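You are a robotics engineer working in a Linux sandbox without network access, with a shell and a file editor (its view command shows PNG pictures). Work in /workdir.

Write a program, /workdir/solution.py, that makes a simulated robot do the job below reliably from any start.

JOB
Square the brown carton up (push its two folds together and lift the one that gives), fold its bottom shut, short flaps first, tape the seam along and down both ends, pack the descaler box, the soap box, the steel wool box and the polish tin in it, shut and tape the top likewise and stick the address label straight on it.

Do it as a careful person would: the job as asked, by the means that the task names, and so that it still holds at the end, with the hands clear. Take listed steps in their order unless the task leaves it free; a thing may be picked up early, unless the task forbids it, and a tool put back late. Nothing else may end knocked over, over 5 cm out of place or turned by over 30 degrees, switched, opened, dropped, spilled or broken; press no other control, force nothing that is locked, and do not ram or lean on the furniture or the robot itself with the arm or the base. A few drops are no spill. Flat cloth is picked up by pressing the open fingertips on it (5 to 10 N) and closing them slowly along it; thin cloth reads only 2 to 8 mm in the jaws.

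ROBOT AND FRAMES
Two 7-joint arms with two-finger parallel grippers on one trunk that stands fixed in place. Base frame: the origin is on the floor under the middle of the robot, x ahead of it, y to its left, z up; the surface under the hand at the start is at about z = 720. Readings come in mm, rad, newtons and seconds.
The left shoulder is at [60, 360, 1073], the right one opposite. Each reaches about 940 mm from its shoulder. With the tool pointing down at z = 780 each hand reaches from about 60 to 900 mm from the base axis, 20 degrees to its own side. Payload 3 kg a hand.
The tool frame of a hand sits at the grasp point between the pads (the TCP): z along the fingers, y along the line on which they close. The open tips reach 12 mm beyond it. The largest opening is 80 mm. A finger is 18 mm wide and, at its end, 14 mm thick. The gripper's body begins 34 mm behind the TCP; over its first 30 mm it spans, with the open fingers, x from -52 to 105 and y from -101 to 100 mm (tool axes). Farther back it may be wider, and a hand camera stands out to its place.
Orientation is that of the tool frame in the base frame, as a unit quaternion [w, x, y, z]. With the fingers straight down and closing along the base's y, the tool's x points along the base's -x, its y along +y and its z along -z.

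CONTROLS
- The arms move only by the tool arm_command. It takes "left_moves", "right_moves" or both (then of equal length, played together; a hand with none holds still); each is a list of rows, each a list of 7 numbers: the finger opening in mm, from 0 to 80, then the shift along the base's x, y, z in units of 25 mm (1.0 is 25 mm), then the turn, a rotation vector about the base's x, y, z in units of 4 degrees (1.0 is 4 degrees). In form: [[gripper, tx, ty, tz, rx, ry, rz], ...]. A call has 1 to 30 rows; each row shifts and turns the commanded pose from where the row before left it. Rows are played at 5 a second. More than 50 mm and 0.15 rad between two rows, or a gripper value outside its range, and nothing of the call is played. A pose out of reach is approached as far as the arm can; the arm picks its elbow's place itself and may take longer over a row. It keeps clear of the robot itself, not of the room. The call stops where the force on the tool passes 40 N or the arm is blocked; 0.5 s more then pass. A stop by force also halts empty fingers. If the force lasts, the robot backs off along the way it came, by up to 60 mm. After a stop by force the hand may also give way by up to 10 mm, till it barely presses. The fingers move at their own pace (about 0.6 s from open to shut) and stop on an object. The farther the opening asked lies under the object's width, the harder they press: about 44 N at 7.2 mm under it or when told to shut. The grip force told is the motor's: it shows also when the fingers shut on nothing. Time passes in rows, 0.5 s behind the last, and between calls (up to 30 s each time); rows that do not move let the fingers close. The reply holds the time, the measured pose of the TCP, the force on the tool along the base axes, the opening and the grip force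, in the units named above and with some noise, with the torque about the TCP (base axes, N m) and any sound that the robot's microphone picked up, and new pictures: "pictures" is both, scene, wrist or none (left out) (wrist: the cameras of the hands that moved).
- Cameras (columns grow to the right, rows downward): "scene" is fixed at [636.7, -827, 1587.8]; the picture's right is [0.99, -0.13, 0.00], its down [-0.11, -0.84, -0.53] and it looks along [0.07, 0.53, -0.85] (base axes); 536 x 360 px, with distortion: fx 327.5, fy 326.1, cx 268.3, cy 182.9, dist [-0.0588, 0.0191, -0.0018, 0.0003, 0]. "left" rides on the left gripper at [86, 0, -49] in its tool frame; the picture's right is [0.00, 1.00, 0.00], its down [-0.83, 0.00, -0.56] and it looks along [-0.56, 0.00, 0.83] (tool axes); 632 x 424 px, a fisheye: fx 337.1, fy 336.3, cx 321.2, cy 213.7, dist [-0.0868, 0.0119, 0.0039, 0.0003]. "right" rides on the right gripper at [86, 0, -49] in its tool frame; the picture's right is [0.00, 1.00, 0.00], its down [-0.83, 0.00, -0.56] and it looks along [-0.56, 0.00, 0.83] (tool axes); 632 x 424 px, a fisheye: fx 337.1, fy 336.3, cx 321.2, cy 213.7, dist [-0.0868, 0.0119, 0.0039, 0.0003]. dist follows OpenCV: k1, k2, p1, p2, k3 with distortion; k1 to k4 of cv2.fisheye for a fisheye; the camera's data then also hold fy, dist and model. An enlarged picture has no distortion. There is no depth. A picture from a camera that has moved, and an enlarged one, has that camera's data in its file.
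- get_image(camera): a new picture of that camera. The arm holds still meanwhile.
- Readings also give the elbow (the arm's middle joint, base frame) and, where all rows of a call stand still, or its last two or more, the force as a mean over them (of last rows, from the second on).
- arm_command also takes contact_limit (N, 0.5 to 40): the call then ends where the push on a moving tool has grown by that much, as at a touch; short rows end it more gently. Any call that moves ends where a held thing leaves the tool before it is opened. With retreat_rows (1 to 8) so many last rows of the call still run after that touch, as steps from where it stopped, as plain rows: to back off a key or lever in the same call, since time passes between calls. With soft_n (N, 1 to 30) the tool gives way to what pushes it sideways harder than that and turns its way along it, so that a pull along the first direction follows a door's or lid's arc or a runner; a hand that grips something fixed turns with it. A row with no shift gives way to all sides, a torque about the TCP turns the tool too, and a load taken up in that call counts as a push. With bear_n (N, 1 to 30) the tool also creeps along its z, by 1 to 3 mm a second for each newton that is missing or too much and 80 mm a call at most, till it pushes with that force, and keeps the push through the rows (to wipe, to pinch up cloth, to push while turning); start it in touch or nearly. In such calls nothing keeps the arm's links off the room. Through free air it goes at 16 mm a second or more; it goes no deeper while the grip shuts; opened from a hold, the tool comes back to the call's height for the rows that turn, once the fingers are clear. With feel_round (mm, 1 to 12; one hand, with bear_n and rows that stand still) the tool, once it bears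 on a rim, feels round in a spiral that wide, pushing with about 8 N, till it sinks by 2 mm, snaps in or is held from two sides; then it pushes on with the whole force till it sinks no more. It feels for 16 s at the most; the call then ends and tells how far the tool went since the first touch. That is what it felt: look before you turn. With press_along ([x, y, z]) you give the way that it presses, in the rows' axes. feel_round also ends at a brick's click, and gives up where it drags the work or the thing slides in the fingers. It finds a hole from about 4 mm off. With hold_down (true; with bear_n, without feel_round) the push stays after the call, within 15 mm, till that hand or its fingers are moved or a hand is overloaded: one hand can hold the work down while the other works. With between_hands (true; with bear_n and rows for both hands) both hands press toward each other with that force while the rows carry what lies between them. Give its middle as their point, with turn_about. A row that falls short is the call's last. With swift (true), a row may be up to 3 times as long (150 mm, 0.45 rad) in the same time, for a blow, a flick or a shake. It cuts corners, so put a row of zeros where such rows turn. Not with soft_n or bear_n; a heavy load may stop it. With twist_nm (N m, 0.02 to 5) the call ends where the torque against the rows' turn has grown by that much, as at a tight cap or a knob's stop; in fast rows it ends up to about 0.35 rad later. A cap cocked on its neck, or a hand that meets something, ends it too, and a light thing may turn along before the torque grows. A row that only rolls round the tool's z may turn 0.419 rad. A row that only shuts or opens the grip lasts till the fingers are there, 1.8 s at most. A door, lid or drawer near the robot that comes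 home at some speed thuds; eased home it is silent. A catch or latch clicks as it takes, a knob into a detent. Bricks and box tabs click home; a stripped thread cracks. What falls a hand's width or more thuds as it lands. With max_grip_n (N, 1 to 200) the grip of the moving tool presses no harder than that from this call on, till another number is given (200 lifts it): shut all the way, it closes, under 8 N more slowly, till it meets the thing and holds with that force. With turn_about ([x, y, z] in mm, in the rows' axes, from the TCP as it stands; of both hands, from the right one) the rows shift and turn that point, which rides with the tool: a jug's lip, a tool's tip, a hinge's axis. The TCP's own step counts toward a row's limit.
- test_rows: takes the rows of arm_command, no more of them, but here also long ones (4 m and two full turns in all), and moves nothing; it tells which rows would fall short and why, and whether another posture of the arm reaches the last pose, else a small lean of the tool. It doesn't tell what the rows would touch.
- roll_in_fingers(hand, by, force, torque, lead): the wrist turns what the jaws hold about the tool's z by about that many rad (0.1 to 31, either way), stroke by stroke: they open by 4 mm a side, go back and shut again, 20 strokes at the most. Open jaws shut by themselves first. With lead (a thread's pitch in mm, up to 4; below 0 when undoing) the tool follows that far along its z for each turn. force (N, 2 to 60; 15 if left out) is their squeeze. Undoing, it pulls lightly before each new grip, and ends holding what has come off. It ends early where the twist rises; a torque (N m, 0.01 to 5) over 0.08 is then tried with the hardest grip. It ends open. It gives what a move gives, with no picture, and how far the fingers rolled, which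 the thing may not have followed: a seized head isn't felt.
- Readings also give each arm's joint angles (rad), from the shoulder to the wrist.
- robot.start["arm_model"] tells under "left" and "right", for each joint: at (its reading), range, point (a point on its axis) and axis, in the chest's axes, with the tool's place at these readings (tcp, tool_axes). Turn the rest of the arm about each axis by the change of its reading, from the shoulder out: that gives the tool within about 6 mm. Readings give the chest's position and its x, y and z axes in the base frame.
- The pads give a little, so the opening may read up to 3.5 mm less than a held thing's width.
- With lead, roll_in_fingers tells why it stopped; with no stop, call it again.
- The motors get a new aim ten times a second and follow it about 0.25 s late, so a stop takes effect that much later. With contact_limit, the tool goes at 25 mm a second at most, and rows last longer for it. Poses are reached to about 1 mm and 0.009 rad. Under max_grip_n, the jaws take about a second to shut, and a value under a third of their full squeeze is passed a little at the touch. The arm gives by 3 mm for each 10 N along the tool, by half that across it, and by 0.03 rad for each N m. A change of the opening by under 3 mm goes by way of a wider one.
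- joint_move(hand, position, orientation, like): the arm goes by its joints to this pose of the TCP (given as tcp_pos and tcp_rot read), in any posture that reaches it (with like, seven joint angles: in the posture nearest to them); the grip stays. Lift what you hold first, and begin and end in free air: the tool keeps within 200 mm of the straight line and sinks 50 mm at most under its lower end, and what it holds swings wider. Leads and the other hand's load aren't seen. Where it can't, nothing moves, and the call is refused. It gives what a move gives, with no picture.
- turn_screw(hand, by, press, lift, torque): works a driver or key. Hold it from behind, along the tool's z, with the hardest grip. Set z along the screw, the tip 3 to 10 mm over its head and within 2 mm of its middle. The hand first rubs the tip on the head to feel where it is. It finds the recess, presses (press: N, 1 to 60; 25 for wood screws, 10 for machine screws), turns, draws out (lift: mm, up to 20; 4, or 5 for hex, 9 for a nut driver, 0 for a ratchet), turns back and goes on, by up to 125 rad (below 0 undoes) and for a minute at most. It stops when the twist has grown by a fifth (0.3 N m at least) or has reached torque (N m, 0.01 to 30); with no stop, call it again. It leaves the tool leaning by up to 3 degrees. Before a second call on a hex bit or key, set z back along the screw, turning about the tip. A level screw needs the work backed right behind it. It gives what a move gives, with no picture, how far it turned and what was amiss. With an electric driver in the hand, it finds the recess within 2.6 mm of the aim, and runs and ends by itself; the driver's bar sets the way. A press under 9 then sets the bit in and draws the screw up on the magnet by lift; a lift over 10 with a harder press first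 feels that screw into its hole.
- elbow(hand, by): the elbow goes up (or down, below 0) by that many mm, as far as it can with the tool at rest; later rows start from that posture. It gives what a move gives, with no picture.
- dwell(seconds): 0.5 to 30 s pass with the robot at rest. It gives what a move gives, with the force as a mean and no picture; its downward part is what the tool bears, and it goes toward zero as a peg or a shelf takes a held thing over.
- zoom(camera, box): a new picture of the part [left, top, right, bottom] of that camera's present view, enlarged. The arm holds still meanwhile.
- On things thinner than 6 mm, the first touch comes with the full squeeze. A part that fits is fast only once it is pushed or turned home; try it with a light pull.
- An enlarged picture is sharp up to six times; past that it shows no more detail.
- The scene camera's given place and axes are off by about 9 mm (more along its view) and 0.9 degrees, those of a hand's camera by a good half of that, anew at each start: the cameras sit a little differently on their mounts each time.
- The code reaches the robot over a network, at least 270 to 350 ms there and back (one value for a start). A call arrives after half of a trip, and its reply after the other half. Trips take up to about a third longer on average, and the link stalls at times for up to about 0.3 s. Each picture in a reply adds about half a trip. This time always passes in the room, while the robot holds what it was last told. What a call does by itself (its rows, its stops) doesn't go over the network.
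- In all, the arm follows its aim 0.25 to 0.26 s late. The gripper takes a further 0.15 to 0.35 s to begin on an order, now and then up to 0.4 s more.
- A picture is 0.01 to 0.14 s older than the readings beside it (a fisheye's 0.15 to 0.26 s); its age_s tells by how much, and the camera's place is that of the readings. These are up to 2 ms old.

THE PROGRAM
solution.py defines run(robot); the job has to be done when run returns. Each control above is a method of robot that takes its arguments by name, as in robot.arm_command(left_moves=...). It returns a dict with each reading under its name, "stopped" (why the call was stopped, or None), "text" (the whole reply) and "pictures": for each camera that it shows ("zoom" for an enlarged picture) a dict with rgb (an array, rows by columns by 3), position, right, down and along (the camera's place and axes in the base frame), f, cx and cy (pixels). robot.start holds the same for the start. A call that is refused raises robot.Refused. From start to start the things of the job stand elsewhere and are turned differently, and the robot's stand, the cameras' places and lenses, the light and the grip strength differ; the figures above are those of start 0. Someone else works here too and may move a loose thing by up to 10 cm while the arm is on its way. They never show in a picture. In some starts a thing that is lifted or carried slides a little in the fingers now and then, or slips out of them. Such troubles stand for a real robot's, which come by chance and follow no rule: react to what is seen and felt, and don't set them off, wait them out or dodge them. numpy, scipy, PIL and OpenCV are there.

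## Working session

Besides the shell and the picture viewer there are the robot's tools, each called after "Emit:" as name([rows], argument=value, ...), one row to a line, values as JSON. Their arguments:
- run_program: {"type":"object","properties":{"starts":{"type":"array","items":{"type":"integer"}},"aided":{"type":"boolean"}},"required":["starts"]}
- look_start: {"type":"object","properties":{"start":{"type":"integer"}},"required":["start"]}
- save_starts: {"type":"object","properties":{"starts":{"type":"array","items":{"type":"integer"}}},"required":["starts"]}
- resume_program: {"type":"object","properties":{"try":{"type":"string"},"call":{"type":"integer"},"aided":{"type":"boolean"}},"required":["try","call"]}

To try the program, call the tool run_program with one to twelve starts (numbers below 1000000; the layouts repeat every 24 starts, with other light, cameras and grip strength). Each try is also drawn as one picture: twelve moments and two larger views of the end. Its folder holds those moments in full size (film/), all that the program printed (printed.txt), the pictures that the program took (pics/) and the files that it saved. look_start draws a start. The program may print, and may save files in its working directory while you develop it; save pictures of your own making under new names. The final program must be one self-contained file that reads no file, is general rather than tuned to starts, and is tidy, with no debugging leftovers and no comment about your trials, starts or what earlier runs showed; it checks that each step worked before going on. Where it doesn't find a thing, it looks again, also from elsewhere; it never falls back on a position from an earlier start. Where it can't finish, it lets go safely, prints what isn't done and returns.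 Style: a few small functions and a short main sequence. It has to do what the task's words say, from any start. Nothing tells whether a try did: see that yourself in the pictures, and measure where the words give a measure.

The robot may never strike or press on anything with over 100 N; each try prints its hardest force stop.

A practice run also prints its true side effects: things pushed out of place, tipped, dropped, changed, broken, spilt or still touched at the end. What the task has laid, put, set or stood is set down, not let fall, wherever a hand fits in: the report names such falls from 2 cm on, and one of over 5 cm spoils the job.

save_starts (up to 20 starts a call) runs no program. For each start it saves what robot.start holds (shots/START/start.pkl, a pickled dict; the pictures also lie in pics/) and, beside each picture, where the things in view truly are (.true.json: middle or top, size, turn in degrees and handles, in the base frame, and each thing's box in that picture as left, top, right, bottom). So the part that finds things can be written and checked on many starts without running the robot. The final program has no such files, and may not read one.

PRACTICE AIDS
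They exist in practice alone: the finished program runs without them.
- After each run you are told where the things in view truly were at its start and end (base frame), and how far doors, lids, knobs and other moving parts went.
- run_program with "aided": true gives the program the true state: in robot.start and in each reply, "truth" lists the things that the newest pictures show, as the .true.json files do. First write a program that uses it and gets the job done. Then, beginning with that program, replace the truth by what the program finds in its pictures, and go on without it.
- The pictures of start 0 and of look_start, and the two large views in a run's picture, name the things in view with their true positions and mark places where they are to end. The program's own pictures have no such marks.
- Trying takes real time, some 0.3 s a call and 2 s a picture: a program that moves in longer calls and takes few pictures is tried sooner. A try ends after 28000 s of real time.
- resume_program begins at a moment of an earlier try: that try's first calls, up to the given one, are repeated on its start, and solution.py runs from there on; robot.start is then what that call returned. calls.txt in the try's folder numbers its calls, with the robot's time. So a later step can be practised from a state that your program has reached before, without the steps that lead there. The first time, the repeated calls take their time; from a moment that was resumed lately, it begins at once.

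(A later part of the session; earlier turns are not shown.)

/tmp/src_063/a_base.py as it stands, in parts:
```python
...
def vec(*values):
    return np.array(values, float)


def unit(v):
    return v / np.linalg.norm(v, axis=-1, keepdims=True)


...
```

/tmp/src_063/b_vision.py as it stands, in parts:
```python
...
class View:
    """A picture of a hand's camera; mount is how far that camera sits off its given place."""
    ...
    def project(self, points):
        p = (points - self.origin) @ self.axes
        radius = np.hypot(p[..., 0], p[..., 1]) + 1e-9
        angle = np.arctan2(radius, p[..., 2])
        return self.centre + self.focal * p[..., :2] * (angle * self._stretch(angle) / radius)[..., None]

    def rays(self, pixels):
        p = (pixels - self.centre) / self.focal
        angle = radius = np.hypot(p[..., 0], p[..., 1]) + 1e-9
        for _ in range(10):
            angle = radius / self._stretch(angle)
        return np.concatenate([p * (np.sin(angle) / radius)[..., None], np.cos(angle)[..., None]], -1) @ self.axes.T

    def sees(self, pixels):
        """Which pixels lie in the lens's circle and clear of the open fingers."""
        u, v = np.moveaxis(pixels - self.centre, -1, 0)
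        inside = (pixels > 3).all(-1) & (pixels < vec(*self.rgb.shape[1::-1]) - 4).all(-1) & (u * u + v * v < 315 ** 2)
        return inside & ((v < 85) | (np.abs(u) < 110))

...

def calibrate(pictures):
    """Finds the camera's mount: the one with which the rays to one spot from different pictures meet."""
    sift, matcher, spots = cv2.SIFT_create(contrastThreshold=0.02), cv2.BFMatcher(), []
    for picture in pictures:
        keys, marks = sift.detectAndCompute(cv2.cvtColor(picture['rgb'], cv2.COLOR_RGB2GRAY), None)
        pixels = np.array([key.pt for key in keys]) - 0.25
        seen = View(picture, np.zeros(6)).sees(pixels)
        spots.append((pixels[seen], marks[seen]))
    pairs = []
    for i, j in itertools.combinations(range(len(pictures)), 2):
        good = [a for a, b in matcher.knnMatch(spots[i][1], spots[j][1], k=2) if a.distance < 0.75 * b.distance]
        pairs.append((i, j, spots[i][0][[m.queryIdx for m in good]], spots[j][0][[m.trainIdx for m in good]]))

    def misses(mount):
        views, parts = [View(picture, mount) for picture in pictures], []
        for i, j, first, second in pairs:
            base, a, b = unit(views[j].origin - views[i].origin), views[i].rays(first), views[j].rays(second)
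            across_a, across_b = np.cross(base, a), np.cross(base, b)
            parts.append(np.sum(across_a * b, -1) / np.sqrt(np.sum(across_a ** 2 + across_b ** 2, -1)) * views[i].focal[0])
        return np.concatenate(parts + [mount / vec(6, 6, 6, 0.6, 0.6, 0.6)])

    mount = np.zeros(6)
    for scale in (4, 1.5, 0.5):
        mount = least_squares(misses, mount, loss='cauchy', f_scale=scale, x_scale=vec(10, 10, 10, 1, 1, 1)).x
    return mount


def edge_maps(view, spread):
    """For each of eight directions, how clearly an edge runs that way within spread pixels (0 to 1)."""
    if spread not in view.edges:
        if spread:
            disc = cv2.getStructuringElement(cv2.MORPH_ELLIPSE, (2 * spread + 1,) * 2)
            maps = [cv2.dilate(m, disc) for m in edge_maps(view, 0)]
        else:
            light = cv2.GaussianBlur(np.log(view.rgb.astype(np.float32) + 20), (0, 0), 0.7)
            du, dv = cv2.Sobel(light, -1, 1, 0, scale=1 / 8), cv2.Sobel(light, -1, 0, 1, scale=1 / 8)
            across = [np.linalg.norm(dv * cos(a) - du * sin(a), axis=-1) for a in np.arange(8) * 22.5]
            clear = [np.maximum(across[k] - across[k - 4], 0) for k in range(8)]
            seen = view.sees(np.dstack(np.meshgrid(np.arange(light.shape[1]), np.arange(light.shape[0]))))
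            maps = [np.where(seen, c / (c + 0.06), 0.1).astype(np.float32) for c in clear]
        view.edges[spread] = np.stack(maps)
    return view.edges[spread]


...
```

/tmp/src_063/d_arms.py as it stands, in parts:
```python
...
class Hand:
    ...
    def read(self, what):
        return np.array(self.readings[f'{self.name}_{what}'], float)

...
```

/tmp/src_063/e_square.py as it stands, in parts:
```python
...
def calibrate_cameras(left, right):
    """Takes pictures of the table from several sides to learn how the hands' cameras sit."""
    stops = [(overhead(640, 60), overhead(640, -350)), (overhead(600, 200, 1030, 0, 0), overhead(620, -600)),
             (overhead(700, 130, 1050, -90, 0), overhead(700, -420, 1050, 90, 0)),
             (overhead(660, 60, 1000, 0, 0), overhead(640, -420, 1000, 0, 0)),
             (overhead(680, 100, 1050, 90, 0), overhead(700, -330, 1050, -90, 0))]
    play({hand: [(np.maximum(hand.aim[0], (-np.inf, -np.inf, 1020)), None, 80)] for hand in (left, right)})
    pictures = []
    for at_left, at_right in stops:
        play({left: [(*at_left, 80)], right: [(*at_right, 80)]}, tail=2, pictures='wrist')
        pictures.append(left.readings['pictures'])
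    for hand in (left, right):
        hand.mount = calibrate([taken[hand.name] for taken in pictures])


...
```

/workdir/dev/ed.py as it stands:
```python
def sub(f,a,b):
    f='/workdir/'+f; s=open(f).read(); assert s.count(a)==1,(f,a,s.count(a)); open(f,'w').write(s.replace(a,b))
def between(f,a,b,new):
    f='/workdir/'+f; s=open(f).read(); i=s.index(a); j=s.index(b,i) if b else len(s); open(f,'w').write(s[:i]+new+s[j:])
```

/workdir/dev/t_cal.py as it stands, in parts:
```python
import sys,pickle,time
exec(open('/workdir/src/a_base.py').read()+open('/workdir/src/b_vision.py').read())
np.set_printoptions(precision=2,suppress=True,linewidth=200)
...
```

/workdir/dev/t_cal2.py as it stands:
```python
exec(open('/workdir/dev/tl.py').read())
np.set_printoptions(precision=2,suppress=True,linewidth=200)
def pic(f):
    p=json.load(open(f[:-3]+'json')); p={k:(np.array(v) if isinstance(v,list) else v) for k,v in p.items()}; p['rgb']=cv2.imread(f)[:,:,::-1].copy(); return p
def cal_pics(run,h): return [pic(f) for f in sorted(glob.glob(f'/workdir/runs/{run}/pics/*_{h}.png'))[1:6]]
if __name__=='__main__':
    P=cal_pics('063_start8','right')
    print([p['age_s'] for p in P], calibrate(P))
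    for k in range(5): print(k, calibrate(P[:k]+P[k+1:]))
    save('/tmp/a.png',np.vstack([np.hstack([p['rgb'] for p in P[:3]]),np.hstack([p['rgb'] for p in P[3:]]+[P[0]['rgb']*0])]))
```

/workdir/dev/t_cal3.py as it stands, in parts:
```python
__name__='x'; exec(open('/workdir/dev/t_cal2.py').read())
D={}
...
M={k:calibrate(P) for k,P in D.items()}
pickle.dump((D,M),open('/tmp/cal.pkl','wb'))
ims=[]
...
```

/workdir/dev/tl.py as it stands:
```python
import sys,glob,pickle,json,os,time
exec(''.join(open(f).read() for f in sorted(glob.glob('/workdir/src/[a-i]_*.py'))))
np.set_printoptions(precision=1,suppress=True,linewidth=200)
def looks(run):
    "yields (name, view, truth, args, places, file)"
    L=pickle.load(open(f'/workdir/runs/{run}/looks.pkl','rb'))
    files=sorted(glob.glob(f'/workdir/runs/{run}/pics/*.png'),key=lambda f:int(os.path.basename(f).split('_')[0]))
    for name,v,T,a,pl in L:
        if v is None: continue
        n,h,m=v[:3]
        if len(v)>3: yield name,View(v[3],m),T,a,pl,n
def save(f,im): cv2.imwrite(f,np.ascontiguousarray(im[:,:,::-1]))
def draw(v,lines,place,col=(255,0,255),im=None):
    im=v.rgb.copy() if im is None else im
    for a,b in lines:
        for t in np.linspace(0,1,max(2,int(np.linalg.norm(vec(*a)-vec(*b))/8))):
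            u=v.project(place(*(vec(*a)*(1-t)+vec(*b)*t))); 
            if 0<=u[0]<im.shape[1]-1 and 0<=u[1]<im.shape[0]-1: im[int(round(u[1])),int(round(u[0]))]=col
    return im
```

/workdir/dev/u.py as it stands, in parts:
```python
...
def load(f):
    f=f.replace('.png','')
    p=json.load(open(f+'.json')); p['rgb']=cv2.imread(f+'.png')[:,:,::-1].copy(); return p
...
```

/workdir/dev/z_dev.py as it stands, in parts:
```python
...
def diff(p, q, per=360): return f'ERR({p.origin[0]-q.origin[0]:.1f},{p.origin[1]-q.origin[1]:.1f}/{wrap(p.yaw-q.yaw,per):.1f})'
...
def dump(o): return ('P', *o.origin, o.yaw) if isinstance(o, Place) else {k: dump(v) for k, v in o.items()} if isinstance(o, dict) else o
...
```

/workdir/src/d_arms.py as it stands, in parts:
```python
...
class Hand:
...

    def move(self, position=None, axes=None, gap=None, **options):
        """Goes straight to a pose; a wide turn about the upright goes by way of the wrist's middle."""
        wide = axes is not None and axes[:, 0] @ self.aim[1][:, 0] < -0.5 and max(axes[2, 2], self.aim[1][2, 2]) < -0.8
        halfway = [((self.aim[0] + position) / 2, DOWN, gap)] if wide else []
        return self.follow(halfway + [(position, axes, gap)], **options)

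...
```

View /tmp/a.png

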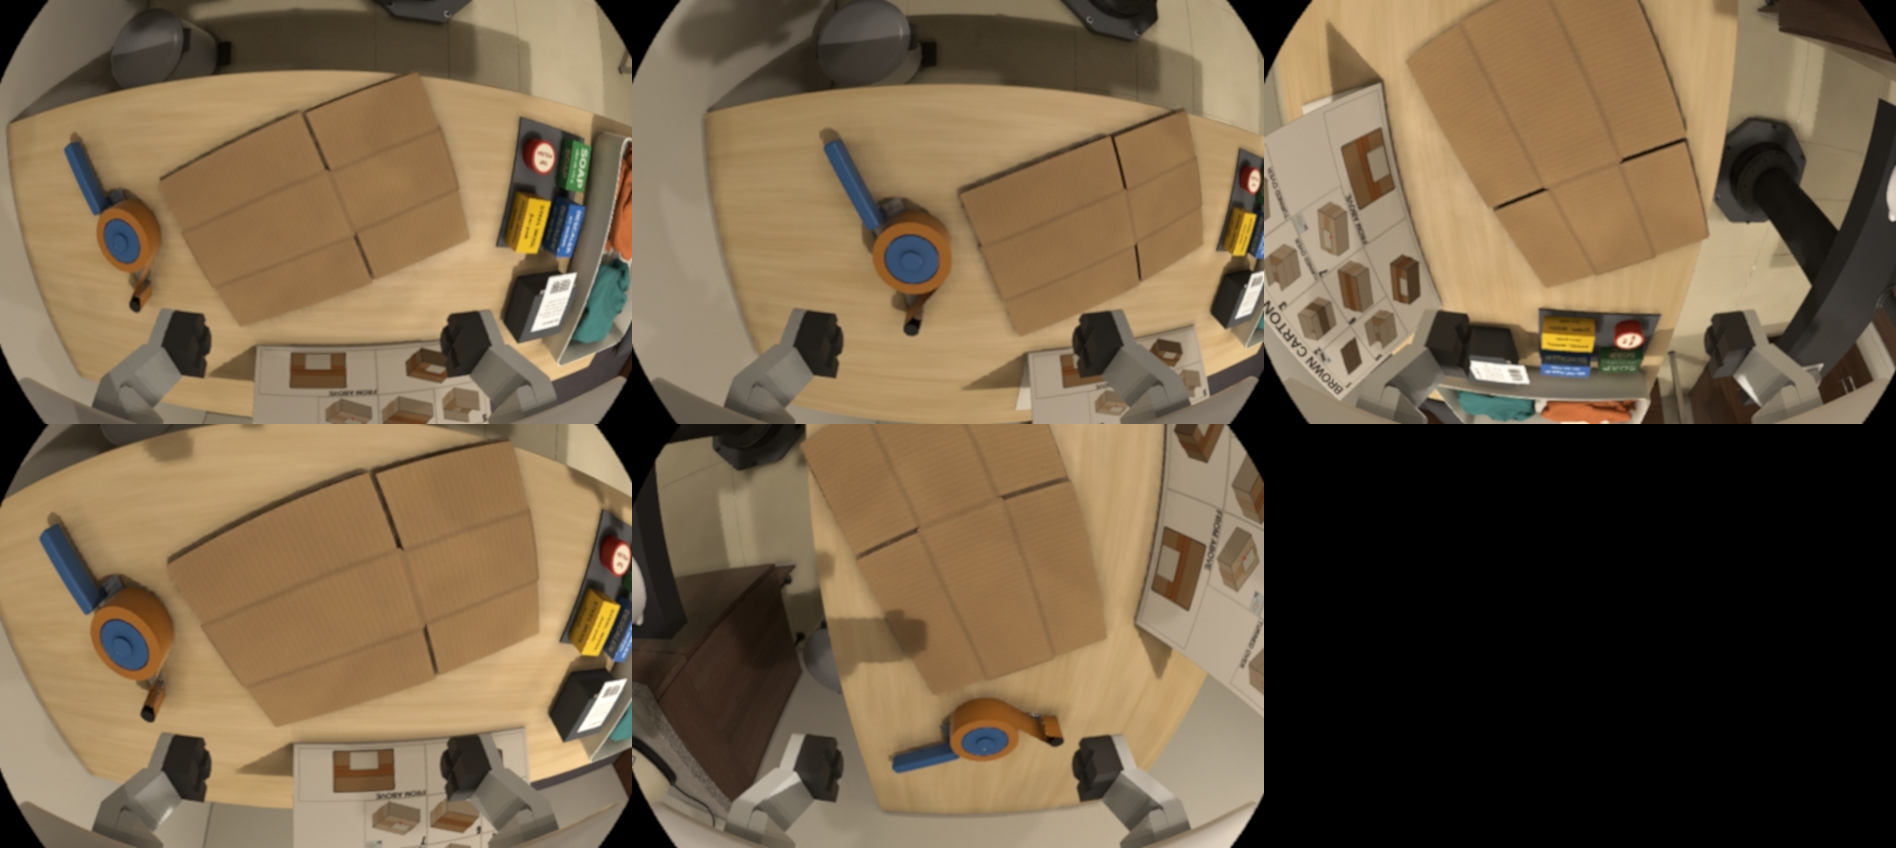

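```bash
cd /workdir && python3 - <<'E'
__name__='x'; exec(open('/workdir/dev/t_cal2.py').read())
D,M=pickle.load(open('/tmp/cal.pkl','rb'))
for k in list(D):
    ok=len(D[k])==5 and abs(D[k][2]['position'][0]-700)<5
    if not ok: print('drop',k,len(D[k]),end='; '); del D[k],M[k]
pickle.dump((D,M),open('/tmp/cal.pkl','wb'))
ims=[]
for k in list(D)[-20:]:
    m=np.max([p['rgb'] for p in D[k]],0)[280:410,130:520].copy(); cv2.putText(m,k,(150,120),0,0.5,(255,0,0)); ims.append(m)
save('/tmp/a.png',np.vstack([np.hstack(ims[i:i+4]) for i in range(0,len(ims)//4*4,4)]))
for k in D: print(k,M[k],D[k][0]['f'],D[k][0]['cx'],D[k][0]['cy'])
E
```

```text
drop 059_100r 5; drop 059_100l 0; drop 059_101r 5; drop 059_101l 0; drop 059_102r 5; drop 059_102l 0; drop 059_103r 5; drop 059_103l 0; drop 059_104r 5; drop 059_104l 0; drop 059_105r 5; drop 059_105l 0; drop 059_106r 1; drop 059_106l 0; drop 060_21r 5; drop 060_21l 0; 054_0r [-0.79  0.51  7.18  0.6  -0.17 -0.38] 337.1 321.2 213.7
054_0l [6.18 4.39 4.33 0.32 0.12 0.15] 337.1 321.2 213.7
054_1r [-9.36 -2.55  6.94 -0.1   0.48 -0.13] 337.1 321.2 213.7
054_1l [ 1.04  3.44 -3.22 -0.34  0.22 -0.23] 337.1 321.2 213.7
054_2r [-0.19 -2.15  2.65 -0.08 -0.03 -0.29] 337.1 321.2 213.7
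054_2l [-4.11 -4.33 -1.91 -0.31  0.66  0.14] 337.1 321.2 213.7
054_3r [ 0.52 -2.56  1.64 -0.08  0.24  0.1 ] 337.1 321.2 213.7
054_3l [-1.6   4.42  6.47  0.05  0.55 -0.16] 337.1 321.2 213.7
054_4r [ 2.99  0.16  0.68 -0.57 -0.3  -0.38] 337.1 321.2 213.7
054_4l [-2.9   1.91 -2.13 -0.31 -0.17 -0.39] 337.1 321.2 213.7
054_6r [ 1.36  0.15  9.25 -0.33  0.56 -0.13] 337.1 321.2 213.7
054_6l [ 4.41  0.1  -1.76 -0.24 -0.44 -0.25] 337.1 321.2 213.7
054_8r [-3.07  0.02 -2.51  0.64  0.36 -0.53] 337.1 321.2 213.7
054_8l [ 2.42  1.89 -3.16 -0.11  0.15 -0.18] 337.1 321.2 213.7
054_9r [ 2.29  1.54 -0.02 -0.51 -0.15 -0.25] 337.1 321.2 213.7
054_9l [-5.32  0.08 -2.58  0.08  0.41 -0.25] 337.1 321.2 213.7
054_11r [-2.3  -2.54  8.19  0.07 -0.16  0.45] 337.1 321.2 213.7
054_11l [ 7.51 -2.4  -2.24  0.06  0.09 -0.24] 337.1 321.2 213.7
054_12r [-2.88 -1.28  9.25  0.05 -0.07  0.02] 337.1 321.2 213.7
054_12l [ 1.66  1.96 -0.69  0.24  0.34  0.02] 337.1 321.2 213.7
054_14r [ 0.33 -1.1  -3.97 -0.55  0.19  0.51] 337.1 321.2 213.7
054_14l [-0.08 -2.24  8.61 -0.37 -0.12 -0.27] 337.1 321.2 213.7
054_17r [-2.2  -0.52 -0.14  0.09 -0.13 -0.31] 337.1 321.2 213.7
054_17l [ 0.78 -5.48 -0.28 -0.11  0.19 -0.25] 337.1 321.2 213.7
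063_8r [ -3.66   5.09 -11.15   0.5    0.55  -0.74] 337.1 321.2 213.7
063_8l [ 2.74  5.12 -6.44  0.03  0.1  -0.25] 337.1 321.2 213.7
063_16r [ 1.95 -6.49  1.69 -0.29 -0.16  0.44] 337.1 321.2 213.7
063_16l [-4.57  1.36 10.25  0.09  0.21 -0.32] 337.1 321.2 213.7
063_12r [-3.03  0.36  7.5   0.03  0.   -0.14] 337.1 321.2 213.7
063_12l [ 1.67  2.55 -1.16  0.26  0.33  0.08] 337.1 321.2 213.7
063_4r [ 2.53  1.22 -0.36 -0.53 -0.24 -0.38] 337.1 321.2 213.7
063_4l [-2.9   3.11 -3.23 -0.28 -0.13 -0.44] 337.1 321.2 213.7
062_9r [ 1.56  2.57 -0.54 -0.46 -0.08 -0.27] 337.1 321.2 213.7
062_9l [-5.65  1.57 -3.3   0.24  0.47 -0.27] 337.1 321.2 213.7
062_3r [ 0.26 -2.66  1.96 -0.08  0.23  0.17] 337.1 321.2 213.7
062_3l [-1.42  5.25  6.23  0.19  0.51 -0.16] 337.1 321.2 213.7
058_0r [-1.1  -0.07  7.89  0.6  -0.18 -0.35] 337.1 321.2 213.7
058_0l [5.75 4.7  3.64 0.3  0.15 0.2 ] 337.1 321.2 213.7
057_17r [-2.75 -1.06  1.31  0.12 -0.11 -0.21] 337.1 321.2 213.7
057_17l [ 1.31 -3.67 -2.02 -0.03  0.12 -0.2 ] 337.1 321.2 213.7
```

View /tmp/a.png

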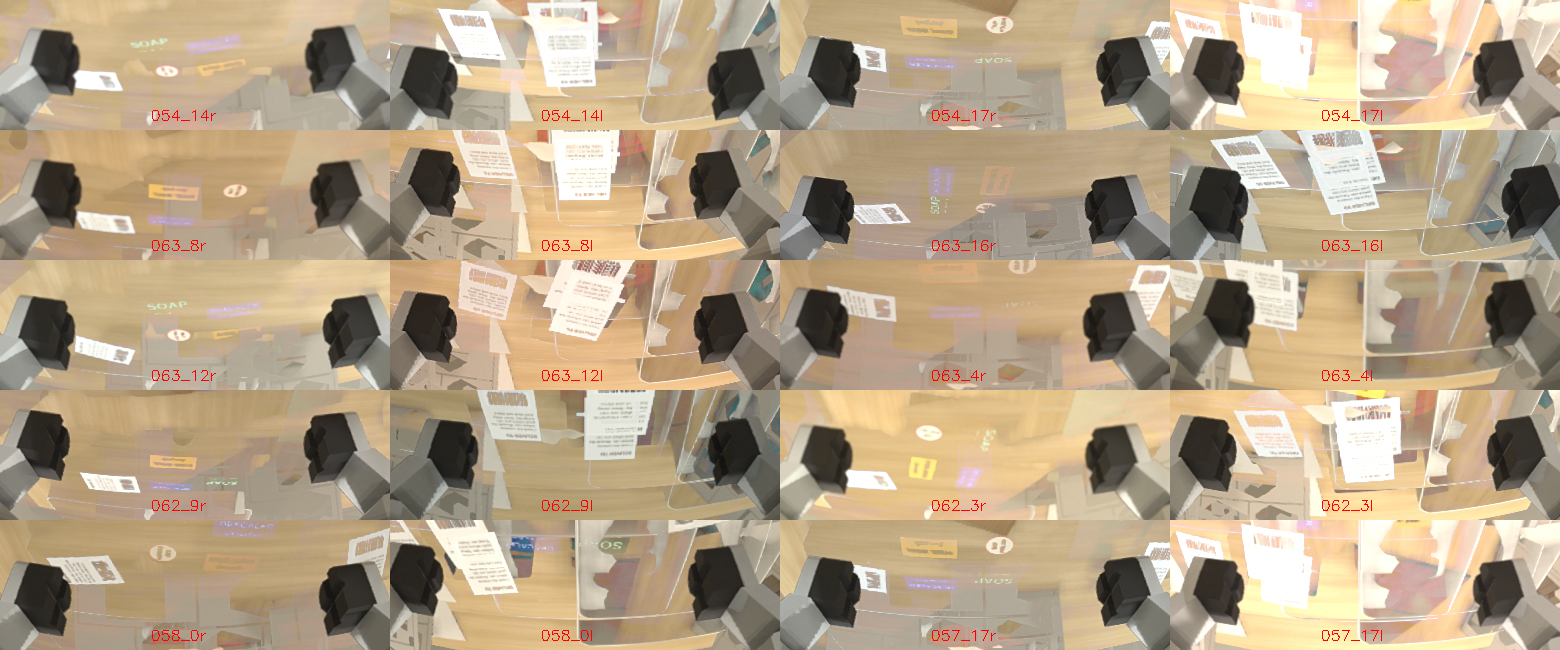

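```bash
cd /workdir && cat > dev/t_cal4.py <<'E'
__name__='x'; exec(open('/workdir/dev/t_cal2.py').read())
D,M=pickle.load(open('/tmp/cal.pkl','rb'))
def pads(P,fac=2.2,add=0):
    light=np.max([p['rgb'].max(-1) for p in P],0)[260:420,100:540]
    smooth=cv2.blur(light,(15,15)); out=[]
    dark=cv2.morphologyEx((light<fac*smooth.min()+add).astype(np.uint8),cv2.MORPH_OPEN,np.ones((5,5)))
    _,_,st,c=cv2.connectedComponentsWithStats(dark)
    i=sorted(np.argsort(-st[1:,4])[:2]+1,key=lambda k:c[k][0])
    return c[i]+(100,260),st[i,4],smooth.min()
def proj(P,m,pt):
    v=View(P[0],m); g=View(P[0],np.zeros(6))
    return v.project(g.origin+np.array([pt*(-1,1,1),pt])@g.axes.T)
for fac,add in ((2.2,0),(1,35),(0,70)):
    C={k:pads(P,fac,add) for k,P in D.items()}
    r=least_squares(lambda pt:np.concatenate([(proj(D[k],M[k],pt)-C[k][0]).ravel() for k in D]),vec(45,40,95),loss='soft_l1')
    res=r.fun.reshape(-1,4); print(fac,add,r.x,np.median(np.abs(res),0), 'vdiff',np.std(res[:,1]-res[:,3]))
for k,e in zip(D,res): print(k,e,C[k][1],C[k][2])
E
python3 dev/t_cal4.py
```

```text
2.2 0 [ 51.22  46.94 103.92] [1.46 3.29 1.05 2.73] vdiff 0.9829818782794979
1 35 [ 51.46  47.04 104.47] [1.49 2.92 1.12 2.84] vdiff 1.0613485741172968
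0 70 [ 51.9   47.42 105.32] [1.67 2.99 1.16 3.37] vdiff 1.4250144068521358
054_0r [-1.02 -5.49 -2.47 -3.51] [2746 2725] 30
054_0l [2.01 0.51 0.27 0.66] [2586 2682] 34
054_1r [-3.22  6.74  2.64  8.01] [2505 2208] 32
054_1l [ 3.36 -1.94  0.19 -1.94] [2392 2354] 33
054_2r [ 1.04  0.28 -0.08 -0.45] [2564 2605] 26
054_2l [-1.63 -2.94 -0.79 -2.25] [2276 2270] 31
054_3r [-1.91  5.43  4.3   9.37] [1988 1575] 47
054_3l [ 2.89 -0.79 -1.49 -0.92] [2704 2722] 41
054_4r [-0.88 -2.23  0.26 -0.91] [2364 2310] 36
054_4l [-2.57  5.89  0.14  6.1 ] [2212 2216] 35
054_6r [ 1.71 -3.04 -2.54 -0.01] [2742 2512] 40
054_6l [-0.98 -2.12 -1.92 -0.57] [2396 2388] 33
054_8r [-1.92  4.2   2.6   7.51] [2075 1775] 39
054_8l [-0.32  5.55  1.2   6.28] [2224 2264] 40
054_9r [-0.94  4.38  0.52  3.99] [2310 2427] 34
054_9l [-2.49  0.75 -1.53  1.51] [2401 2338] 26
054_11r [0.09 4.44 1.12 3.9 ] [2665 2563] 31
054_11l [ 2.67 -5.4   1.07 -5.46] [2235 2290] 34
054_12r [-0.76  7.29  2.06  9.65] [2636 2234] 38
054_12l [ 2.83 -4.82 -0.89 -4.67] [2401 2438] 36
054_14r [-3.54  2.41  0.75  5.01] [1926 1795] 42
054_14l [ 1.45 -4.45 -2.49 -3.81] [2593 2616] 39
054_17r [-1.01 -4.81 -2.76 -1.06] [2449 2188] 37
054_17l [-0.04  7.89 -0.08 10.15] [1913 1625] 51
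063_8r [  4.52 -16.31  -4.35 -11.75] [2102 1779] 39
063_8l [ 1.37 -4.41 -1.52 -3.24] [2229 2264] 40
063_16r [-2.15  1.81  0.91  1.66] [2290 2340] 32
063_16l [-2.88  0.22 -4.72  1.13] [2944 2830] 30
063_12r [-0.02  0.89  0.35  4.12] [2635 2232] 37
063_12l [ 3.21 -6.51 -1.03 -6.55] [2415 2442] 36
063_4r [ 0.66 -5.32  0.38 -4.1 ] [2363 2287] 36
063_4l [-2.23  1.96 -0.91  2.53] [2214 2215] 35
062_9r [0.5  1.85 1.68 1.05] [2311 2426] 34
062_9l [-1.93 -2.68 -1.4  -1.97] [2406 2342] 26
062_3r [-1.32  6.15  6.02  9.82] [1999 1521] 47
062_3l [ 2.58 -2.56 -1.62 -2.53] [2698 2718] 41
058_0r [-0.69 -2.94 -1.05 -1.61] [2733 2729] 30
058_0l [ 3.62 -0.63  0.71 -1.05] [2586 2677] 34
057_17r [-0.75 -1.48 -0.18  0.71] [2454 2245] 37
057_17l [ 0.23  2.26 -1.89  4.65] [1921 1621] 51
```

```bash
cd /workdir && cat > dev/t_cal5.py <<'E'
__name__='x'; exec(open('/workdir/dev/t_cal2.py').read())
D,M=pickle.load(open('/tmp/cal.pkl','rb'))
def fingertips(pictures):
    """The pixels at which the upper and inner edges of the two dark pads meet; they are dark in every picture."""
    light = np.sort([picture['rgb'].max(-1) for picture in pictures], 0)[-2:].mean(0)[250:]
    middle, tips = light.shape[1] // 2, []
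    for side in (-1, 1):
        half = light[:, middle::side][:, :200]
        row, column = np.unravel_index(cv2.blur(half, (25, 25)).argmin(), half.shape)
        top = np.diff(half[row - 50:row, column - 8:column + 9].mean(1)).argmin() + row - 49.5 if row>=50 else np.nan
        inner = np.diff(half[row - 4:row + 5, column - 45:column].mean(0)).argmin() + column - 44.5
        tips.append((middle + side * inner, 250 + top))
    return np.array(tips)
def fingertips2(pictures):
    light = np.sort([picture['rgb'].max(-1) for picture in pictures], 0)[-2:].mean(0)[250:]
    middle, tips = light.shape[1] // 2, []
    for side in (-1, 1):
        half = light[:, middle::side][:, :200]
        smooth=cv2.blur(half, (25, 25))
        _, parts = cv2.connectedComponents((half < 0.6*smooth.min()+0.4*np.median(half)).astype(np.uint8))
        rows, columns = np.nonzero(parts == parts.flat[smooth.argmin()])
        tips.append((middle + side * np.sort(columns)[:60].mean(), 250 + np.sort(rows)[:60].mean()))
    return np.array(tips)
def proj(P,m,pt):
    v=View(P[0],m); g=View(P[0],np.zeros(6))
    return v.project(g.origin+np.array([pt*(-1,1,1),pt])@g.axes.T)
if __name__=='x':
  for f in (fingertips,fingertips2):
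    C={k:f(P) for k,P in D.items()}
    r=least_squares(lambda pt:np.nan_to_num(np.concatenate([(proj(D[k],M[k],pt)-C[k]).ravel() for k in D])),vec(45,40,95),loss='soft_l1')
    res=r.fun.reshape(-1,4); print(r.x,np.median(np.abs(res),0), 'vdiff',np.std(res[:,1]-res[:,3]),np.std(res[:,0]-res[:,2]))
    for k,e in zip(D,res): print(k,e,end=' | ')
    print()
E
python3 dev/t_cal5.py
```

```text
[ 44.92  38.48 117.14] [1.19 2.94 1.12 2.76] vdiff 1.1999830620833174 2.974271351932517
054_0r [-1.15 -4.7  -1.21 -3.43] | 054_0l [3.32 2.43 0.22 0.5 ] | 054_1r [-0.44  5.79  2.88  6.24] | 054_1l [ 5.12  0.62  0.23 -2.08] | 054_2r [ 0.56  0.83  1.04 -0.07] | 054_2l [-1.96 -1.93 -0.23 -2.51] | 054_3r [-0.91  3.72  1.65  3.47] | 054_3l [ 2.16 -0.51 -0.48 -0.66] | 054_4r [-0.42 -1.87  0.59 -1.  ] | 054_4l [-0.26  6.68 -0.12  6.12] | 054_6r [ 0.36 -3.16 -1.32 -2.99] | 054_6l [ 6.44  0.33 -1.71 -1.74] | 054_8r [-0.51  2.96  1.42  3.69] | 054_8l [0.72 6.42 0.27 6.06] | 054_9r [-1.    3.07  0.49  4.07] | 054_9l [-1.83  3.7  -1.33  1.4 ] | 054_11r [7.19 5.1  2.13 3.9 ] | 054_11l [ 1.6  -5.22  1.11 -7.  ] | 054_12r [-1.02  5.96  1.54  5.31] | 054_12l [ 1.59 -2.58 -0.67 -5.02] | 054_14r [-3.2   1.45 -0.18  1.5 ] | 054_14l [-0.44 -5.75 -1.53 -5.64] | 054_17r [-1.23 -4.87 -1.72 -3.53] | 054_17l [-1.63  7.16  1.39  5.51] | 063_8r [  5.07 -15.43  -4.58 -13.89] | 063_8l [ 2.3  -2.69 -2.2  -2.77] | 063_16r [-2.46  0.24  1.14  0.49] | 063_16l [-3.38  2.93 -3.72  0.84] | 063_12r [-0.25 -0.06 -0.07  0.01] | 063_12l [ 2.01 -4.12 -0.81 -6.79] | 063_4r [ 1.06 -4.84  0.8  -5.2 ] | 063_4l [ 0.06  3.1  -1.13  2.76] | 062_9r [0.49 0.58 1.6  1.35] | 062_9l [ 0.81 -0.47 -1.27 -1.77] | 062_3r [-0.36  4.38  2.68  3.73] | 062_3l [ 1.96 -2.11 -0.71 -2.14] | 058_0r [-0.79 -2.55  0.18 -1.6 ] | 058_0l [ 3.83  1.35  0.71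 -1.04] | 057_17r [-0.85 -1.98  0.8  -1.39] | 057_17l [-1.41  2.04 -0.3   0.41] | 
[ 45.53  38.45 116.6 ] [1.25 2.72 1.01 2.64] vdiff 0.591780211114317 2.600163139828659
054_0r [-1.29 -4.05 -1.51 -3.12] | 054_0l [1.34 1.46 0.12 0.81] | 054_1r [-2.65  5.38  2.69  6.11] | 054_1l [ 3.89 -0.81  0.06 -1.33] | 054_2r [1.27 1.01 0.42 0.48] | 054_2l [-1.54 -3.72 -0.65 -2.59] | 054_3r [-0.96  3.58  1.91  3.87] | 054_3l [ 1.8  -0.28 -0.79 -0.3 ] | 054_4r [-0.41 -1.41 -0.07 -1.56] | 054_4l [-1.27  5.68 -0.03  5.41] | 054_6r [ 0.87 -2.62 -1.88 -2.69] | 054_6l [-1.24 -1.24 -1.8  -1.05] | 054_8r [-0.51  2.81  0.76  3.38] | 054_8l [-0.3   5.37  0.6   5.67] | 054_9r [-0.36  4.16  0.56  3.96] | 054_9l [-1.74  1.41 -1.3   1.92] | 054_11r [-0.09  4.33  1.51  3.8 ] | 054_11l [ 2.35 -5.26  0.67 -6.46] | 054_12r [-0.75  6.66  1.42  6.22] | 054_12l [ 2.02 -4.41 -0.51 -4.48] | 054_14r [-2.3   0.53 -1.    1.62] | 054_14l [ 0.12 -4.71 -1.21 -4.63] | 054_17r [-0.56 -4.11 -2.5  -2.97] | 054_17l [-1.43  5.67  1.06  5.52] | 063_8r [  5.17 -15.57  -5.34 -14.24] | 063_8l [ 1.31 -3.77 -1.91 -3.17] | 063_16r [-2.52  0.89  1.22  0.7 ] | 063_16l [-3.6   0.78 -3.36  1.59] | 063_12r [ 0.04  0.62 -0.21  0.92] | 063_12l [ 2.41 -5.95 -0.65 -6.25] | 063_4r [ 1.06 -4.39  0.12 -4.77] | 063_4l [-0.96  2.08 -1.05  2.  ] | 062_9r [1.13 1.66 1.71 1.23] | 062_9l [-1.1  -1.81 -1.28 -1.26] | 062_3r [-0.39  4.24  2.92  4.13] | 062_3l [ 1.6  -1.89 -1.02 -1.76] | 058_0r [-0.97 -1.9  -0.13 -1.3 ] | 058_0l [ 2.86  0.38  0.6  -0.74] | 057_17r [-0.2  -1.16  0.08 -0.83] | 057_17l [-1.19  0.53 -0.55  0.44] | 
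```

```bash
cd /workdir && cat > dev/t_cal6.py <<'E'
src=open('/workdir/dev/t_cal5.py').read().split("if __name__=='x'")[0]; exec(src)
def get_pairs(pictures):
    sift, matcher, spots = cv2.SIFT_create(contrastThreshold=0.02), cv2.BFMatcher(), []
    for picture in pictures:
        keys, marks = sift.detectAndCompute(cv2.cvtColor(picture['rgb'], cv2.COLOR_RGB2GRAY), None)
        pixels = np.array([key.pt for key in keys]) - 0.25
        seen = View(picture, np.zeros(6)).sees(pixels)
        spots.append((pixels[seen], marks[seen]))
    pairs = []
    for i, j in itertools.combinations(range(len(pictures)), 2):
        good = [a for a, b in matcher.knnMatch(spots[i][1], spots[j][1], k=2) if a.distance < 0.75 * b.distance]
        pairs.append((i, j, spots[i][0][[m.queryIdx for m in good]], spots[j][0][[m.trainIdx for m in good]]))
    return pairs
PR={k:get_pairs(P) for k,P in D.items()}; C={k:fingertips2(P) for k,P in D.items()}
def cal(k,pt,w=4,sift=1):
    pictures=D[k]
    def misses(mount):
        views, parts = [View(picture, mount) for picture in pictures], []
        for i, j, first, second in PR[k]*sift:
            base, a, b = unit(views[j].origin - views[i].origin), views[i].rays(first), views[j].rays(second)
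            across_a, across_b = np.cross(base, a), np.cross(base, b)
            parts.append(np.sum(across_a * b, -1) / np.sqrt(np.sum(across_a ** 2 + across_b ** 2, -1)) * views[i].focal[0])
        return np.concatenate(parts + [mount / vec(6, 6, 6, 0.6, 0.6, 0.6)]+[(proj(pictures,mount,pt)-C[k]).ravel()/2]*w)
    mount = np.zeros(6)
    for scale in (10, 1.5, 0.5):
        r = least_squares(misses, mount, loss='cauchy', f_scale=scale, x_scale=vec(10, 10, 10, 1, 1, 1)); mount=r.x
    return mount,r.cost
def ground(k,m):
    p=D[k][0]; g=View(p,np.zeros(6)); v=View(p,m); px=np.array([[321,213.],[200,150],[440,150]])
    r=v.rays(px); return (v.origin+r*((800-v.origin[2])/r[:,2])[:,None])[:,:2]
prs=[(a,b) for a in D for b in D if a<b and a.split('_')[1]==b.split('_')[1]]
def consistency(M): return np.array([np.abs(ground(a,M[a])-ground(a,M[b])).max() for a,b in prs])
print([a for a,b in prs]); print('sift',consistency(M))
for depth in (95,105):
    pt=vec(45.53,38.45,116.6)*depth/116.6
    for dv in (-0.4,0,0.4):
        R={k:cal(k,pt+(0,dv,0),32) for k in D}; print(depth,dv,'cost %.1f'%sum(r[1] for r in R.values()),consistency({k:r[0] for k,r in R.items()}).max(), np.mean([r[0] for r in R.values()],0),flush=True)
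pt=vec(45.53,38.45,116.6)*97/116.6
R={k:cal(k,pt,32)[0] for k in D}; F={k:cal(k,pt,32,0)[0] for k in D}
print(consistency(R)); print('fingers only vs both',np.array([np.abs(ground(k,R[k])-ground(k,F[k])).max() for k in D])); print('sift vs both',np.array([np.abs(ground(k,R[k])-ground(k,M[k])).max() for k in D]))
for k in D: print(k,R[k],end='|')
E
time python3 dev/t_cal6.py
```

```text
['054_0r', '054_0l', '054_3r', '054_3l', '054_4r', '054_4l', '054_8r', '054_8l', '054_9r', '054_9l', '054_12r', '054_12l', '054_17r', '054_17l']
sift [0.65 0.46 0.34 0.27 0.84 1.1  6.26 2.36 0.76 0.47 1.89 0.51 0.84 1.31]
95 -0.4 cost 12647.8 2.459587447985996 [-0.22 -0.23  1.26 -0.06  0.1  -0.12]
95 0 cost 12639.2 2.498710284958179 [-0.23  0.2   1.21 -0.03  0.1  -0.13]
95 0.4 cost 12639.9 2.5402057358719503 [-0.24  0.64  1.16 -0.    0.11 -0.13]
105 -0.4 cost 12615.5 2.291564386527739 [-0.25 -0.21  1.39 -0.06  0.1  -0.13]
105 0 cost 12609.4 2.3273984577016336 [-0.26  0.23  1.33 -0.03  0.11 -0.13]
105 0.4 cost 12613.3 2.369288379322711 [-0.27  0.67  1.28  0.    0.11 -0.13]
[0.24 0.29 0.12 0.47 0.07 0.31 2.46 0.26 0.1  0.25 0.65 0.39 0.42 0.25]
fingers only vs both [2.75 1.8  1.27 1.32 0.43 3.31 0.51 2.13 3.39 0.96 2.71 1.71 4.09 0.94 2.4  1.69 1.27 1.68 0.68 1.28 3.16 2.78 0.66 1.36 2.75 0.81 2.   1.7  0.33 1.26 3.38 1.22 2.38 1.76 0.5  1.98 2.83 1.7  0.7
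 1.4 ]
sift vs both [1.22 0.34 1.93 0.9  0.58 0.24 1.09 0.21 0.44 0.78 0.5  0.38 0.79 0.6  0.78 0.16 1.26 1.09 1.68 1.07 0.44 0.34 0.75 1.44 3.97 1.55 1.07 0.65 0.54 1.31 1.26 0.12 0.17 0.48 1.21 0.56 0.92 0.45 0.32
 0.2 ]
054_0r [-0.99 -0.65  6.55  0.55 -0.21 -0.27]|054_0l [5.16 4.14 4.07 0.32 0.25 0.15]|054_1r [-7.37 -0.99  2.97 -0.05  0.21  0.02]|054_1l [ 1.8   2.97 -1.18 -0.29  0.1  -0.2 ]|054_2r [ 0.13 -1.41  2.44 -0.05 -0.05 -0.33]|054_2l [-3.74 -4.82 -1.64 -0.35  0.6   0.16]|054_3r [ 0.76 -1.28 -0.28 -0.04  0.18  0.18]|054_3l [-1.04  3.79  6.51 -0.01  0.47 -0.17]|054_4r [ 2.32 -0.38  0.62 -0.59 -0.24 -0.37]|054_4l [-2.65  3.42 -2.83 -0.19 -0.18 -0.44]|054_6r [ 0.87 -0.32  9.04 -0.35  0.61 -0.15]|054_6l [ 2.8  -0.23 -1.21 -0.24 -0.22 -0.19]|054_8r [-2.29  0.88 -3.02  0.67  0.26 -0.45]|054_8l [ 1.97  3.48 -3.64  0.03  0.21 -0.17]|054_9r [ 1.84  2.5  -0.81 -0.47 -0.1  -0.28]|054_9l [-4.9   0.62 -2.61  0.14  0.34 -0.25]|054_11r [-1.53 -1.01  5.79  0.12 -0.26  0.45]|054_11l [ 6.62 -3.81 -0.7   0.    0.19 -0.23]|054_12r [-2.2   0.68  6.26  0.11 -0.14 -0.  ]|054_12l [1.67 0.38 0.85 0.16 0.34 0.06]|054_14r [-0.34 -0.72 -4.02 -0.53  0.22  0.59]|054_14l [-0.3  -3.18  8.34 -0.47 -0.09 -0.26]|054_17r [-2.33 -1.32  1.05  0.08 -0.13 -0.26]|054_17l [ 0.47 -2.77 -1.97  0.08  0.24 -0.28]|063_8r [-2.86  0.25 -2.85  0.29  0.48 -0.65]|063_8l [ 2.1   3.34 -3.89 -0.01  0.17 -0.13]|063_16r [ 1.27 -5.7  -0.34 -0.28 -0.1   0.41]|063_16l [-5.07  1.45  8.66  0.03  0.28 -0.33]|063_12r [-2.38  0.58  6.31  0.03 -0.08 -0.1 ]|063_12l [1.76 0.28 0.82 0.11 0.3  0.12]|063_4r [ 2.26 -0.39  0.6  -0.59 -0.22 -0.38]|063_4l [-2.73  3.29 -2.88 -0.25 -0.15 -0.45]|062_9r [ 1.82  2.52 -0.8  -0.46 -0.1  -0.3 ]|062_9l [-4.97  0.71 -2.58  0.18  0.36 -0.26]|062_3r [ 0.81 -1.29 -0.25 -0.05  0.16  0.2 ]|062_3l [-0.98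  3.95  6.51  0.08  0.44 -0.16]|058_0r [-0.9  -0.61  6.57  0.57 -0.26 -0.25]|058_0l [5.23 4.05 4.02 0.27 0.22 0.18]|057_17r [-2.16 -1.22  1.1   0.12 -0.19 -0.16]|057_17l [ 0.66 -2.88 -2.19  0.06  0.21 -0.19]|
real	3m27.765s
user	3m38.036s
sys	0m4.250s
```

```bash
cd /workdir && cat > dev/t_cal7.py <<'E'
exec(open('/workdir/dev/t_cal6.py').read().split("print([a for")[0])
pt=vec(45.53,38.45,116.6)*105/116.6
def res(k,m):
    views=[View(p,m) for p in D[k]]; out=[]
    for i, j, first, second in PR[k]:
        base, a, b = unit(views[j].origin - views[i].origin), views[i].rays(first), views[j].rays(second)
        across_a, across_b = np.cross(base, a), np.cross(base, b)
        e=np.sum(across_a * b, -1) / np.sqrt(np.sum(across_a ** 2 + across_b ** 2, -1)) * 337; g=e[np.abs(e)<3]
        out.append(f'{i}{j}:{len(g)}/{len(e)} {np.median(g) if len(g) else 0:.2f}±{np.std(g) if len(g) else 0:.2f}')
    return '  '.join(out)
m54=cal('054_8r',pt,32)[0]; m63=cal('063_8r',pt,32)[0]
for k in ('054_8r','063_8r'):
    print(k,res(k,m54)); print(k,res(k,m63))
print('063_3r',res('062_3r',cal('062_3r',pt,32)[0]))
ks=[k for k in D if k.startswith('054')][::2]
for depth in (98,105,112,120):
    print(depth,sum(cal(k,vec(45.53,38.45,116.6)*depth/116.6,32)[1] for k in ks),flush=True)
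for du in (-0.3,0.3):
    print(du,sum(cal(k,pt+(du,0,0),32)[1] for k in ks),flush=True)
E
time python3 dev/t_cal7.py
```

```text
054_8r 01:22/52 -0.04±1.20  02:38/52 0.06±0.50  03:83/98 -0.18±0.81  04:26/47 0.12±0.92  12:23/28 0.21±1.07  13:37/46 -0.19±0.98  14:7/11 0.28±1.36  23:64/70 -0.01±0.55  24:29/44 0.01±0.63  34:36/49 -0.43±0.79
054_8r 01:23/52 -0.45±1.34  02:38/52 -0.84±0.73  03:83/98 -0.38±0.82  04:25/47 0.72±1.11  12:23/28 0.57±1.02  13:37/46 0.23±0.97  14:6/11 0.37±0.57  23:66/70 0.03±0.85  24:29/44 -0.54±0.66  34:36/49 -0.27±0.86
063_8r 01:23/45 0.77±0.63  02:56/68 1.48±0.53  03:74/92 0.53±0.94  04:39/53 -1.20±0.64  12:18/24 0.75±0.81  13:30/45 -0.33±0.57  14:4/9 -0.38±1.15  23:62/74 0.20±0.54  24:35/52 0.12±0.53  34:36/50 -0.13±0.60
063_8r 01:24/45 0.39±0.79  02:56/68 0.31±0.48  03:74/92 0.40±0.85  04:40/53 -0.71±0.68  12:17/24 0.90±0.86  13:30/45 0.06±0.66  14:3/9 0.09±0.64  23:63/74 0.30±0.83  24:35/52 -0.36±0.62  34:36/50 0.08±0.72
063_3r 01:33/48 -0.50±1.12  02:54/65 0.13±0.60  03:71/92 -0.50±0.67  04:32/55 0.06±0.92  12:31/37 0.14±0.98  13:45/64 -0.28±0.91  14:6/16 0.40±1.64  23:54/71 -0.08±0.80  24:23/40 0.01±0.57  34:30/47 -0.37±0.99
98 3207.9691313680646
105 3203.623661724536
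112 3201.597026762906
120 3202.601339636687
-0.3 3205.9446279386216
0.3 3213.9839565337998
real	1m21.603s
user	1m29.907s
sys	0m5.260s
```

```bash
cd /workdir && python3 - <<'E'
exec(open('dev/ed.py').read())
sub('src/b_vision.py','''def calibrate(pictures):
    """Finds the camera's mount: the one with which the rays to one spot from different pictures meet."""
    sift,''','''def pad_corners(pictures):
    """The pixels of the open pads' inner upper corners; the pads are what is dark in every picture."""
    light = np.sort([picture['rgb'][250:].max(-1) for picture in pictures], 0)[-2:].mean(0)
    middle, corners = light.shape[1] // 2, []
    for side in (-1, 1):
        half = light[:, middle::side][:, :200]
        smooth = cv2.blur(half, (25, 25))
        _, parts = cv2.connectedComponents((half < 0.6 * smooth.min() + 0.4 * np.median(half)).astype(np.uint8))
        rows, columns = np.nonzero(parts == parts.flat[smooth.argmin()])
        corners.append((middle + side * np.sort(columns)[:60].mean(), 250 + np.sort(rows)[:60].mean()))
    return np.array(corners)


def shared_spots(pictures):
    """For each two pictures, their numbers and the pixels at which both show the same spots."""
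    sift,''')
between('src/b_vision.py','''    pairs = []
    for i, j in itertools.comb''','def edge_maps','''    for i, j in itertools.combinations(range(len(pictures)), 2):
        good = [a for a, b in matcher.knnMatch(spots[i][1], spots[j][1], k=2) if a.distance < 0.75 * b.distance]
        yield i, j, spots[i][0][[m.queryIdx for m in good]], spots[j][0][[m.trainIdx for m in good]]


def calibrate(pictures):
    """Finds the camera's mount: the one with which the pads show where they are and the rays to each spot meet."""
    pairs, corners, given = list(shared_spots(pictures)), pad_corners(pictures), View(pictures[0], np.zeros(6))
    pads = given.origin + vec((-42.9, 36.3, 110), (42.9, 36.3, 110)) @ given.axes.T

    def misses(mount, slack):
        views = [View(picture, mount) for picture in pictures]
        parts = [mount / vec(2, 2, 3, 0.2, 0.2, 0.2), 3 * (views[0].project(pads) - corners).ravel()]
        for i, j, first, second in pairs:
            base, a, b = unit(views[j].origin - views[i].origin), views[i].rays(first), views[j].rays(second)
            across_a, across_b = np.cross(base, a), np.cross(base, b)
            miss = np.sum(across_a * b, -1) / np.sqrt(np.sum(across_a ** 2 + across_b ** 2, -1)) * given.focal[0]
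            parts.append(slack * np.arctan(miss / slack))
        return np.concatenate(parts)

    mount = np.zeros(6)
    for slack in (4, 1):
        mount = least_squares(misses, mount, args=(slack,), x_scale=vec(10, 10, 10, 1, 1, 1)).x
    return mount


''')
sub('src/e_square.py',"tail=2, pictures='wrist')","tail=5, pictures='wrist')")
E
cat dev/ed.py; sed -n 38,100p src/b_vision.py; cat > dev/t_cal8.py <<'E'
src=open('/workdir/dev/t_cal5.py').read().split("if __name__=='x'")[0]; exec(src)
exec('def ground'+open('/workdir/dev/t_cal6.py').read().split("print([a for")[0].split('def ground')[1])
t=time.time(); R={k:calibrate(P) for k,P in D.items()}; print((time.time()-t)/len(D))
print(consistency(R)); print(np.array([np.abs(ground(k,R[k])-ground(k,M[k])).max() for k in D])); print(R['063_8r'],R['054_8r'])
pickle.dump(R,open('/tmp/mounts.pkl','wb'))
E
python3 dev/t_cal8.py
```

```text
def sub(f,a,b):
    f='/workdir/'+f; s=open(f).read(); assert s.count(a)==1,(f,a,s.count(a)); open(f,'w').write(s.replace(a,b))
def between(f,a,b,new):
    f='/workdir/'+f; s=open(f).read(); i=s.index(a); j=s.index(b,i) if b else len(s); open(f,'w').write(s[:i]+new+s[j:])
    def colours(self, points):
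        """The colours at points in space; NaN where the picture does not show them."""
        pixels = self.project(points)
        found = sample(self.rgb.astype(np.float32), pixels)
        found[~self.sees(pixels)] = np.nan
        return found


def sample(image, pixels):
    """Bilinear lookup."""
    u = np.clip(pixels[..., 0], 0, image.shape[1] - 1.001)
    v = np.clip(pixels[..., 1], 0, image.shape[0] - 1.001)
    i, j = v.astype(int), u.astype(int)
    a, b = (v - i)[..., None], (u - j)[..., None]
    return (image[i, j] * (1 - b) + image[i, j + 1] * b) * (1 - a) + (image[i + 1, j] * (1 - b) + image[i + 1, j + 1] * b) * a


def pad_corners(pictures):
    """The pixels of the open pads' inner upper corners; the pads are what is dark in every picture."""
    light = np.sort([picture['rgb'][250:].max(-1) for picture in pictures], 0)[-2:].mean(0)
    middle, corners = light.shape[1] // 2, []
    for side in (-1, 1):
        half = light[:, middle::side][:, :200]
        smooth = cv2.blur(half, (25, 25))
        _, parts = cv2.connectedComponents((half < 0.6 * smooth.min() + 0.4 * np.median(half)).astype(np.uint8))
        rows, columns = np.nonzero(parts == parts.flat[smooth.argmin()])
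        corners.append((middle + side * np.sort(columns)[:60].mean(), 250 + np.sort(rows)[:60].mean()))
    return np.array(corners)


def shared_spots(pictures):
    """For each two pictures, their numbers and the pixels at which both show the same spots."""
    sift, matcher, spots = cv2.SIFT_create(contrastThreshold=0.02), cv2.BFMatcher(), []
    for picture in pictures:
        keys, marks = sift.detectAndCompute(cv2.cvtColor(picture['rgb'], cv2.COLOR_RGB2GRAY), None)
        pixels = np.array([key.pt for key in keys]) - 0.25
        seen = View(picture, np.zeros(6)).sees(pixels)
        spots.append((pixels[seen], marks[seen]))
    for i, j in itertools.combinations(range(len(pictures)), 2):
        good = [a for a, b in matcher.knnMatch(spots[i][1], spots[j][1], k=2) if a.distance < 0.75 * b.distance]
        yield i, j, spots[i][0][[m.queryIdx for m in good]], spots[j][0][[m.trainIdx for m in good]]


def calibrate(pictures):
    """Finds the camera's mount: the one with which the pads show where they are and the rays to each spot meet."""
    pairs, corners, given = list(shared_spots(pictures)), pad_corners(pictures), View(pictures[0], np.zeros(6))
    pads = given.origin + vec((-42.9, 36.3, 110), (42.9, 36.3, 110)) @ given.axes.T

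    def misses(mount, slack):
        views = [View(picture, mount) for picture in pictures]
        parts = [mount / vec(2, 2, 3, 0.2, 0.2, 0.2), 3 * (views[0].project(pads) - corners).ravel()]
        for i, j, first, second in pairs:
            base, a, b = unit(views[j].origin - views[i].origin), views[i].rays(first), views[j].rays(second)
            across_a, across_b = np.cross(base, a), np.cross(base, b)
            miss = np.sum(across_a * b, -1) / np.sqrt(np.sum(across_a ** 2 + across_b ** 2, -1)) * given.focal[0]
            parts.append(slack * np.arctan(miss / slack))
        return np.concatenate(parts)

    mount = np.zeros(6)
    for slack in (4, 1):
        mount = least_squares(misses, mount, args=(slack,), x_scale=vec(10, 10, 10, 1, 1, 1)).x
    return mount

1.2245551526546479
[0.2  0.29 0.19 0.37 0.06 0.3  1.96 0.26 0.07 0.24 0.63 0.4  0.37 0.27]
[1.   0.26 1.41 0.81 0.44 0.6  0.94 0.32 0.48 1.02 0.57 0.36 1.28 0.97 1.04 0.34 1.22 1.22 1.8  1.03 0.52 0.82 0.86 1.37 3.61 1.19 0.85 0.3  0.32 1.24 1.33 0.28 0.32 0.37 1.13 0.49 0.65 0.35 0.33
 0.12]
[-3.03  0.35 -3.17  0.31  0.44 -0.5 ] [-2.51  0.98 -3.28  0.63  0.25 -0.36]
```

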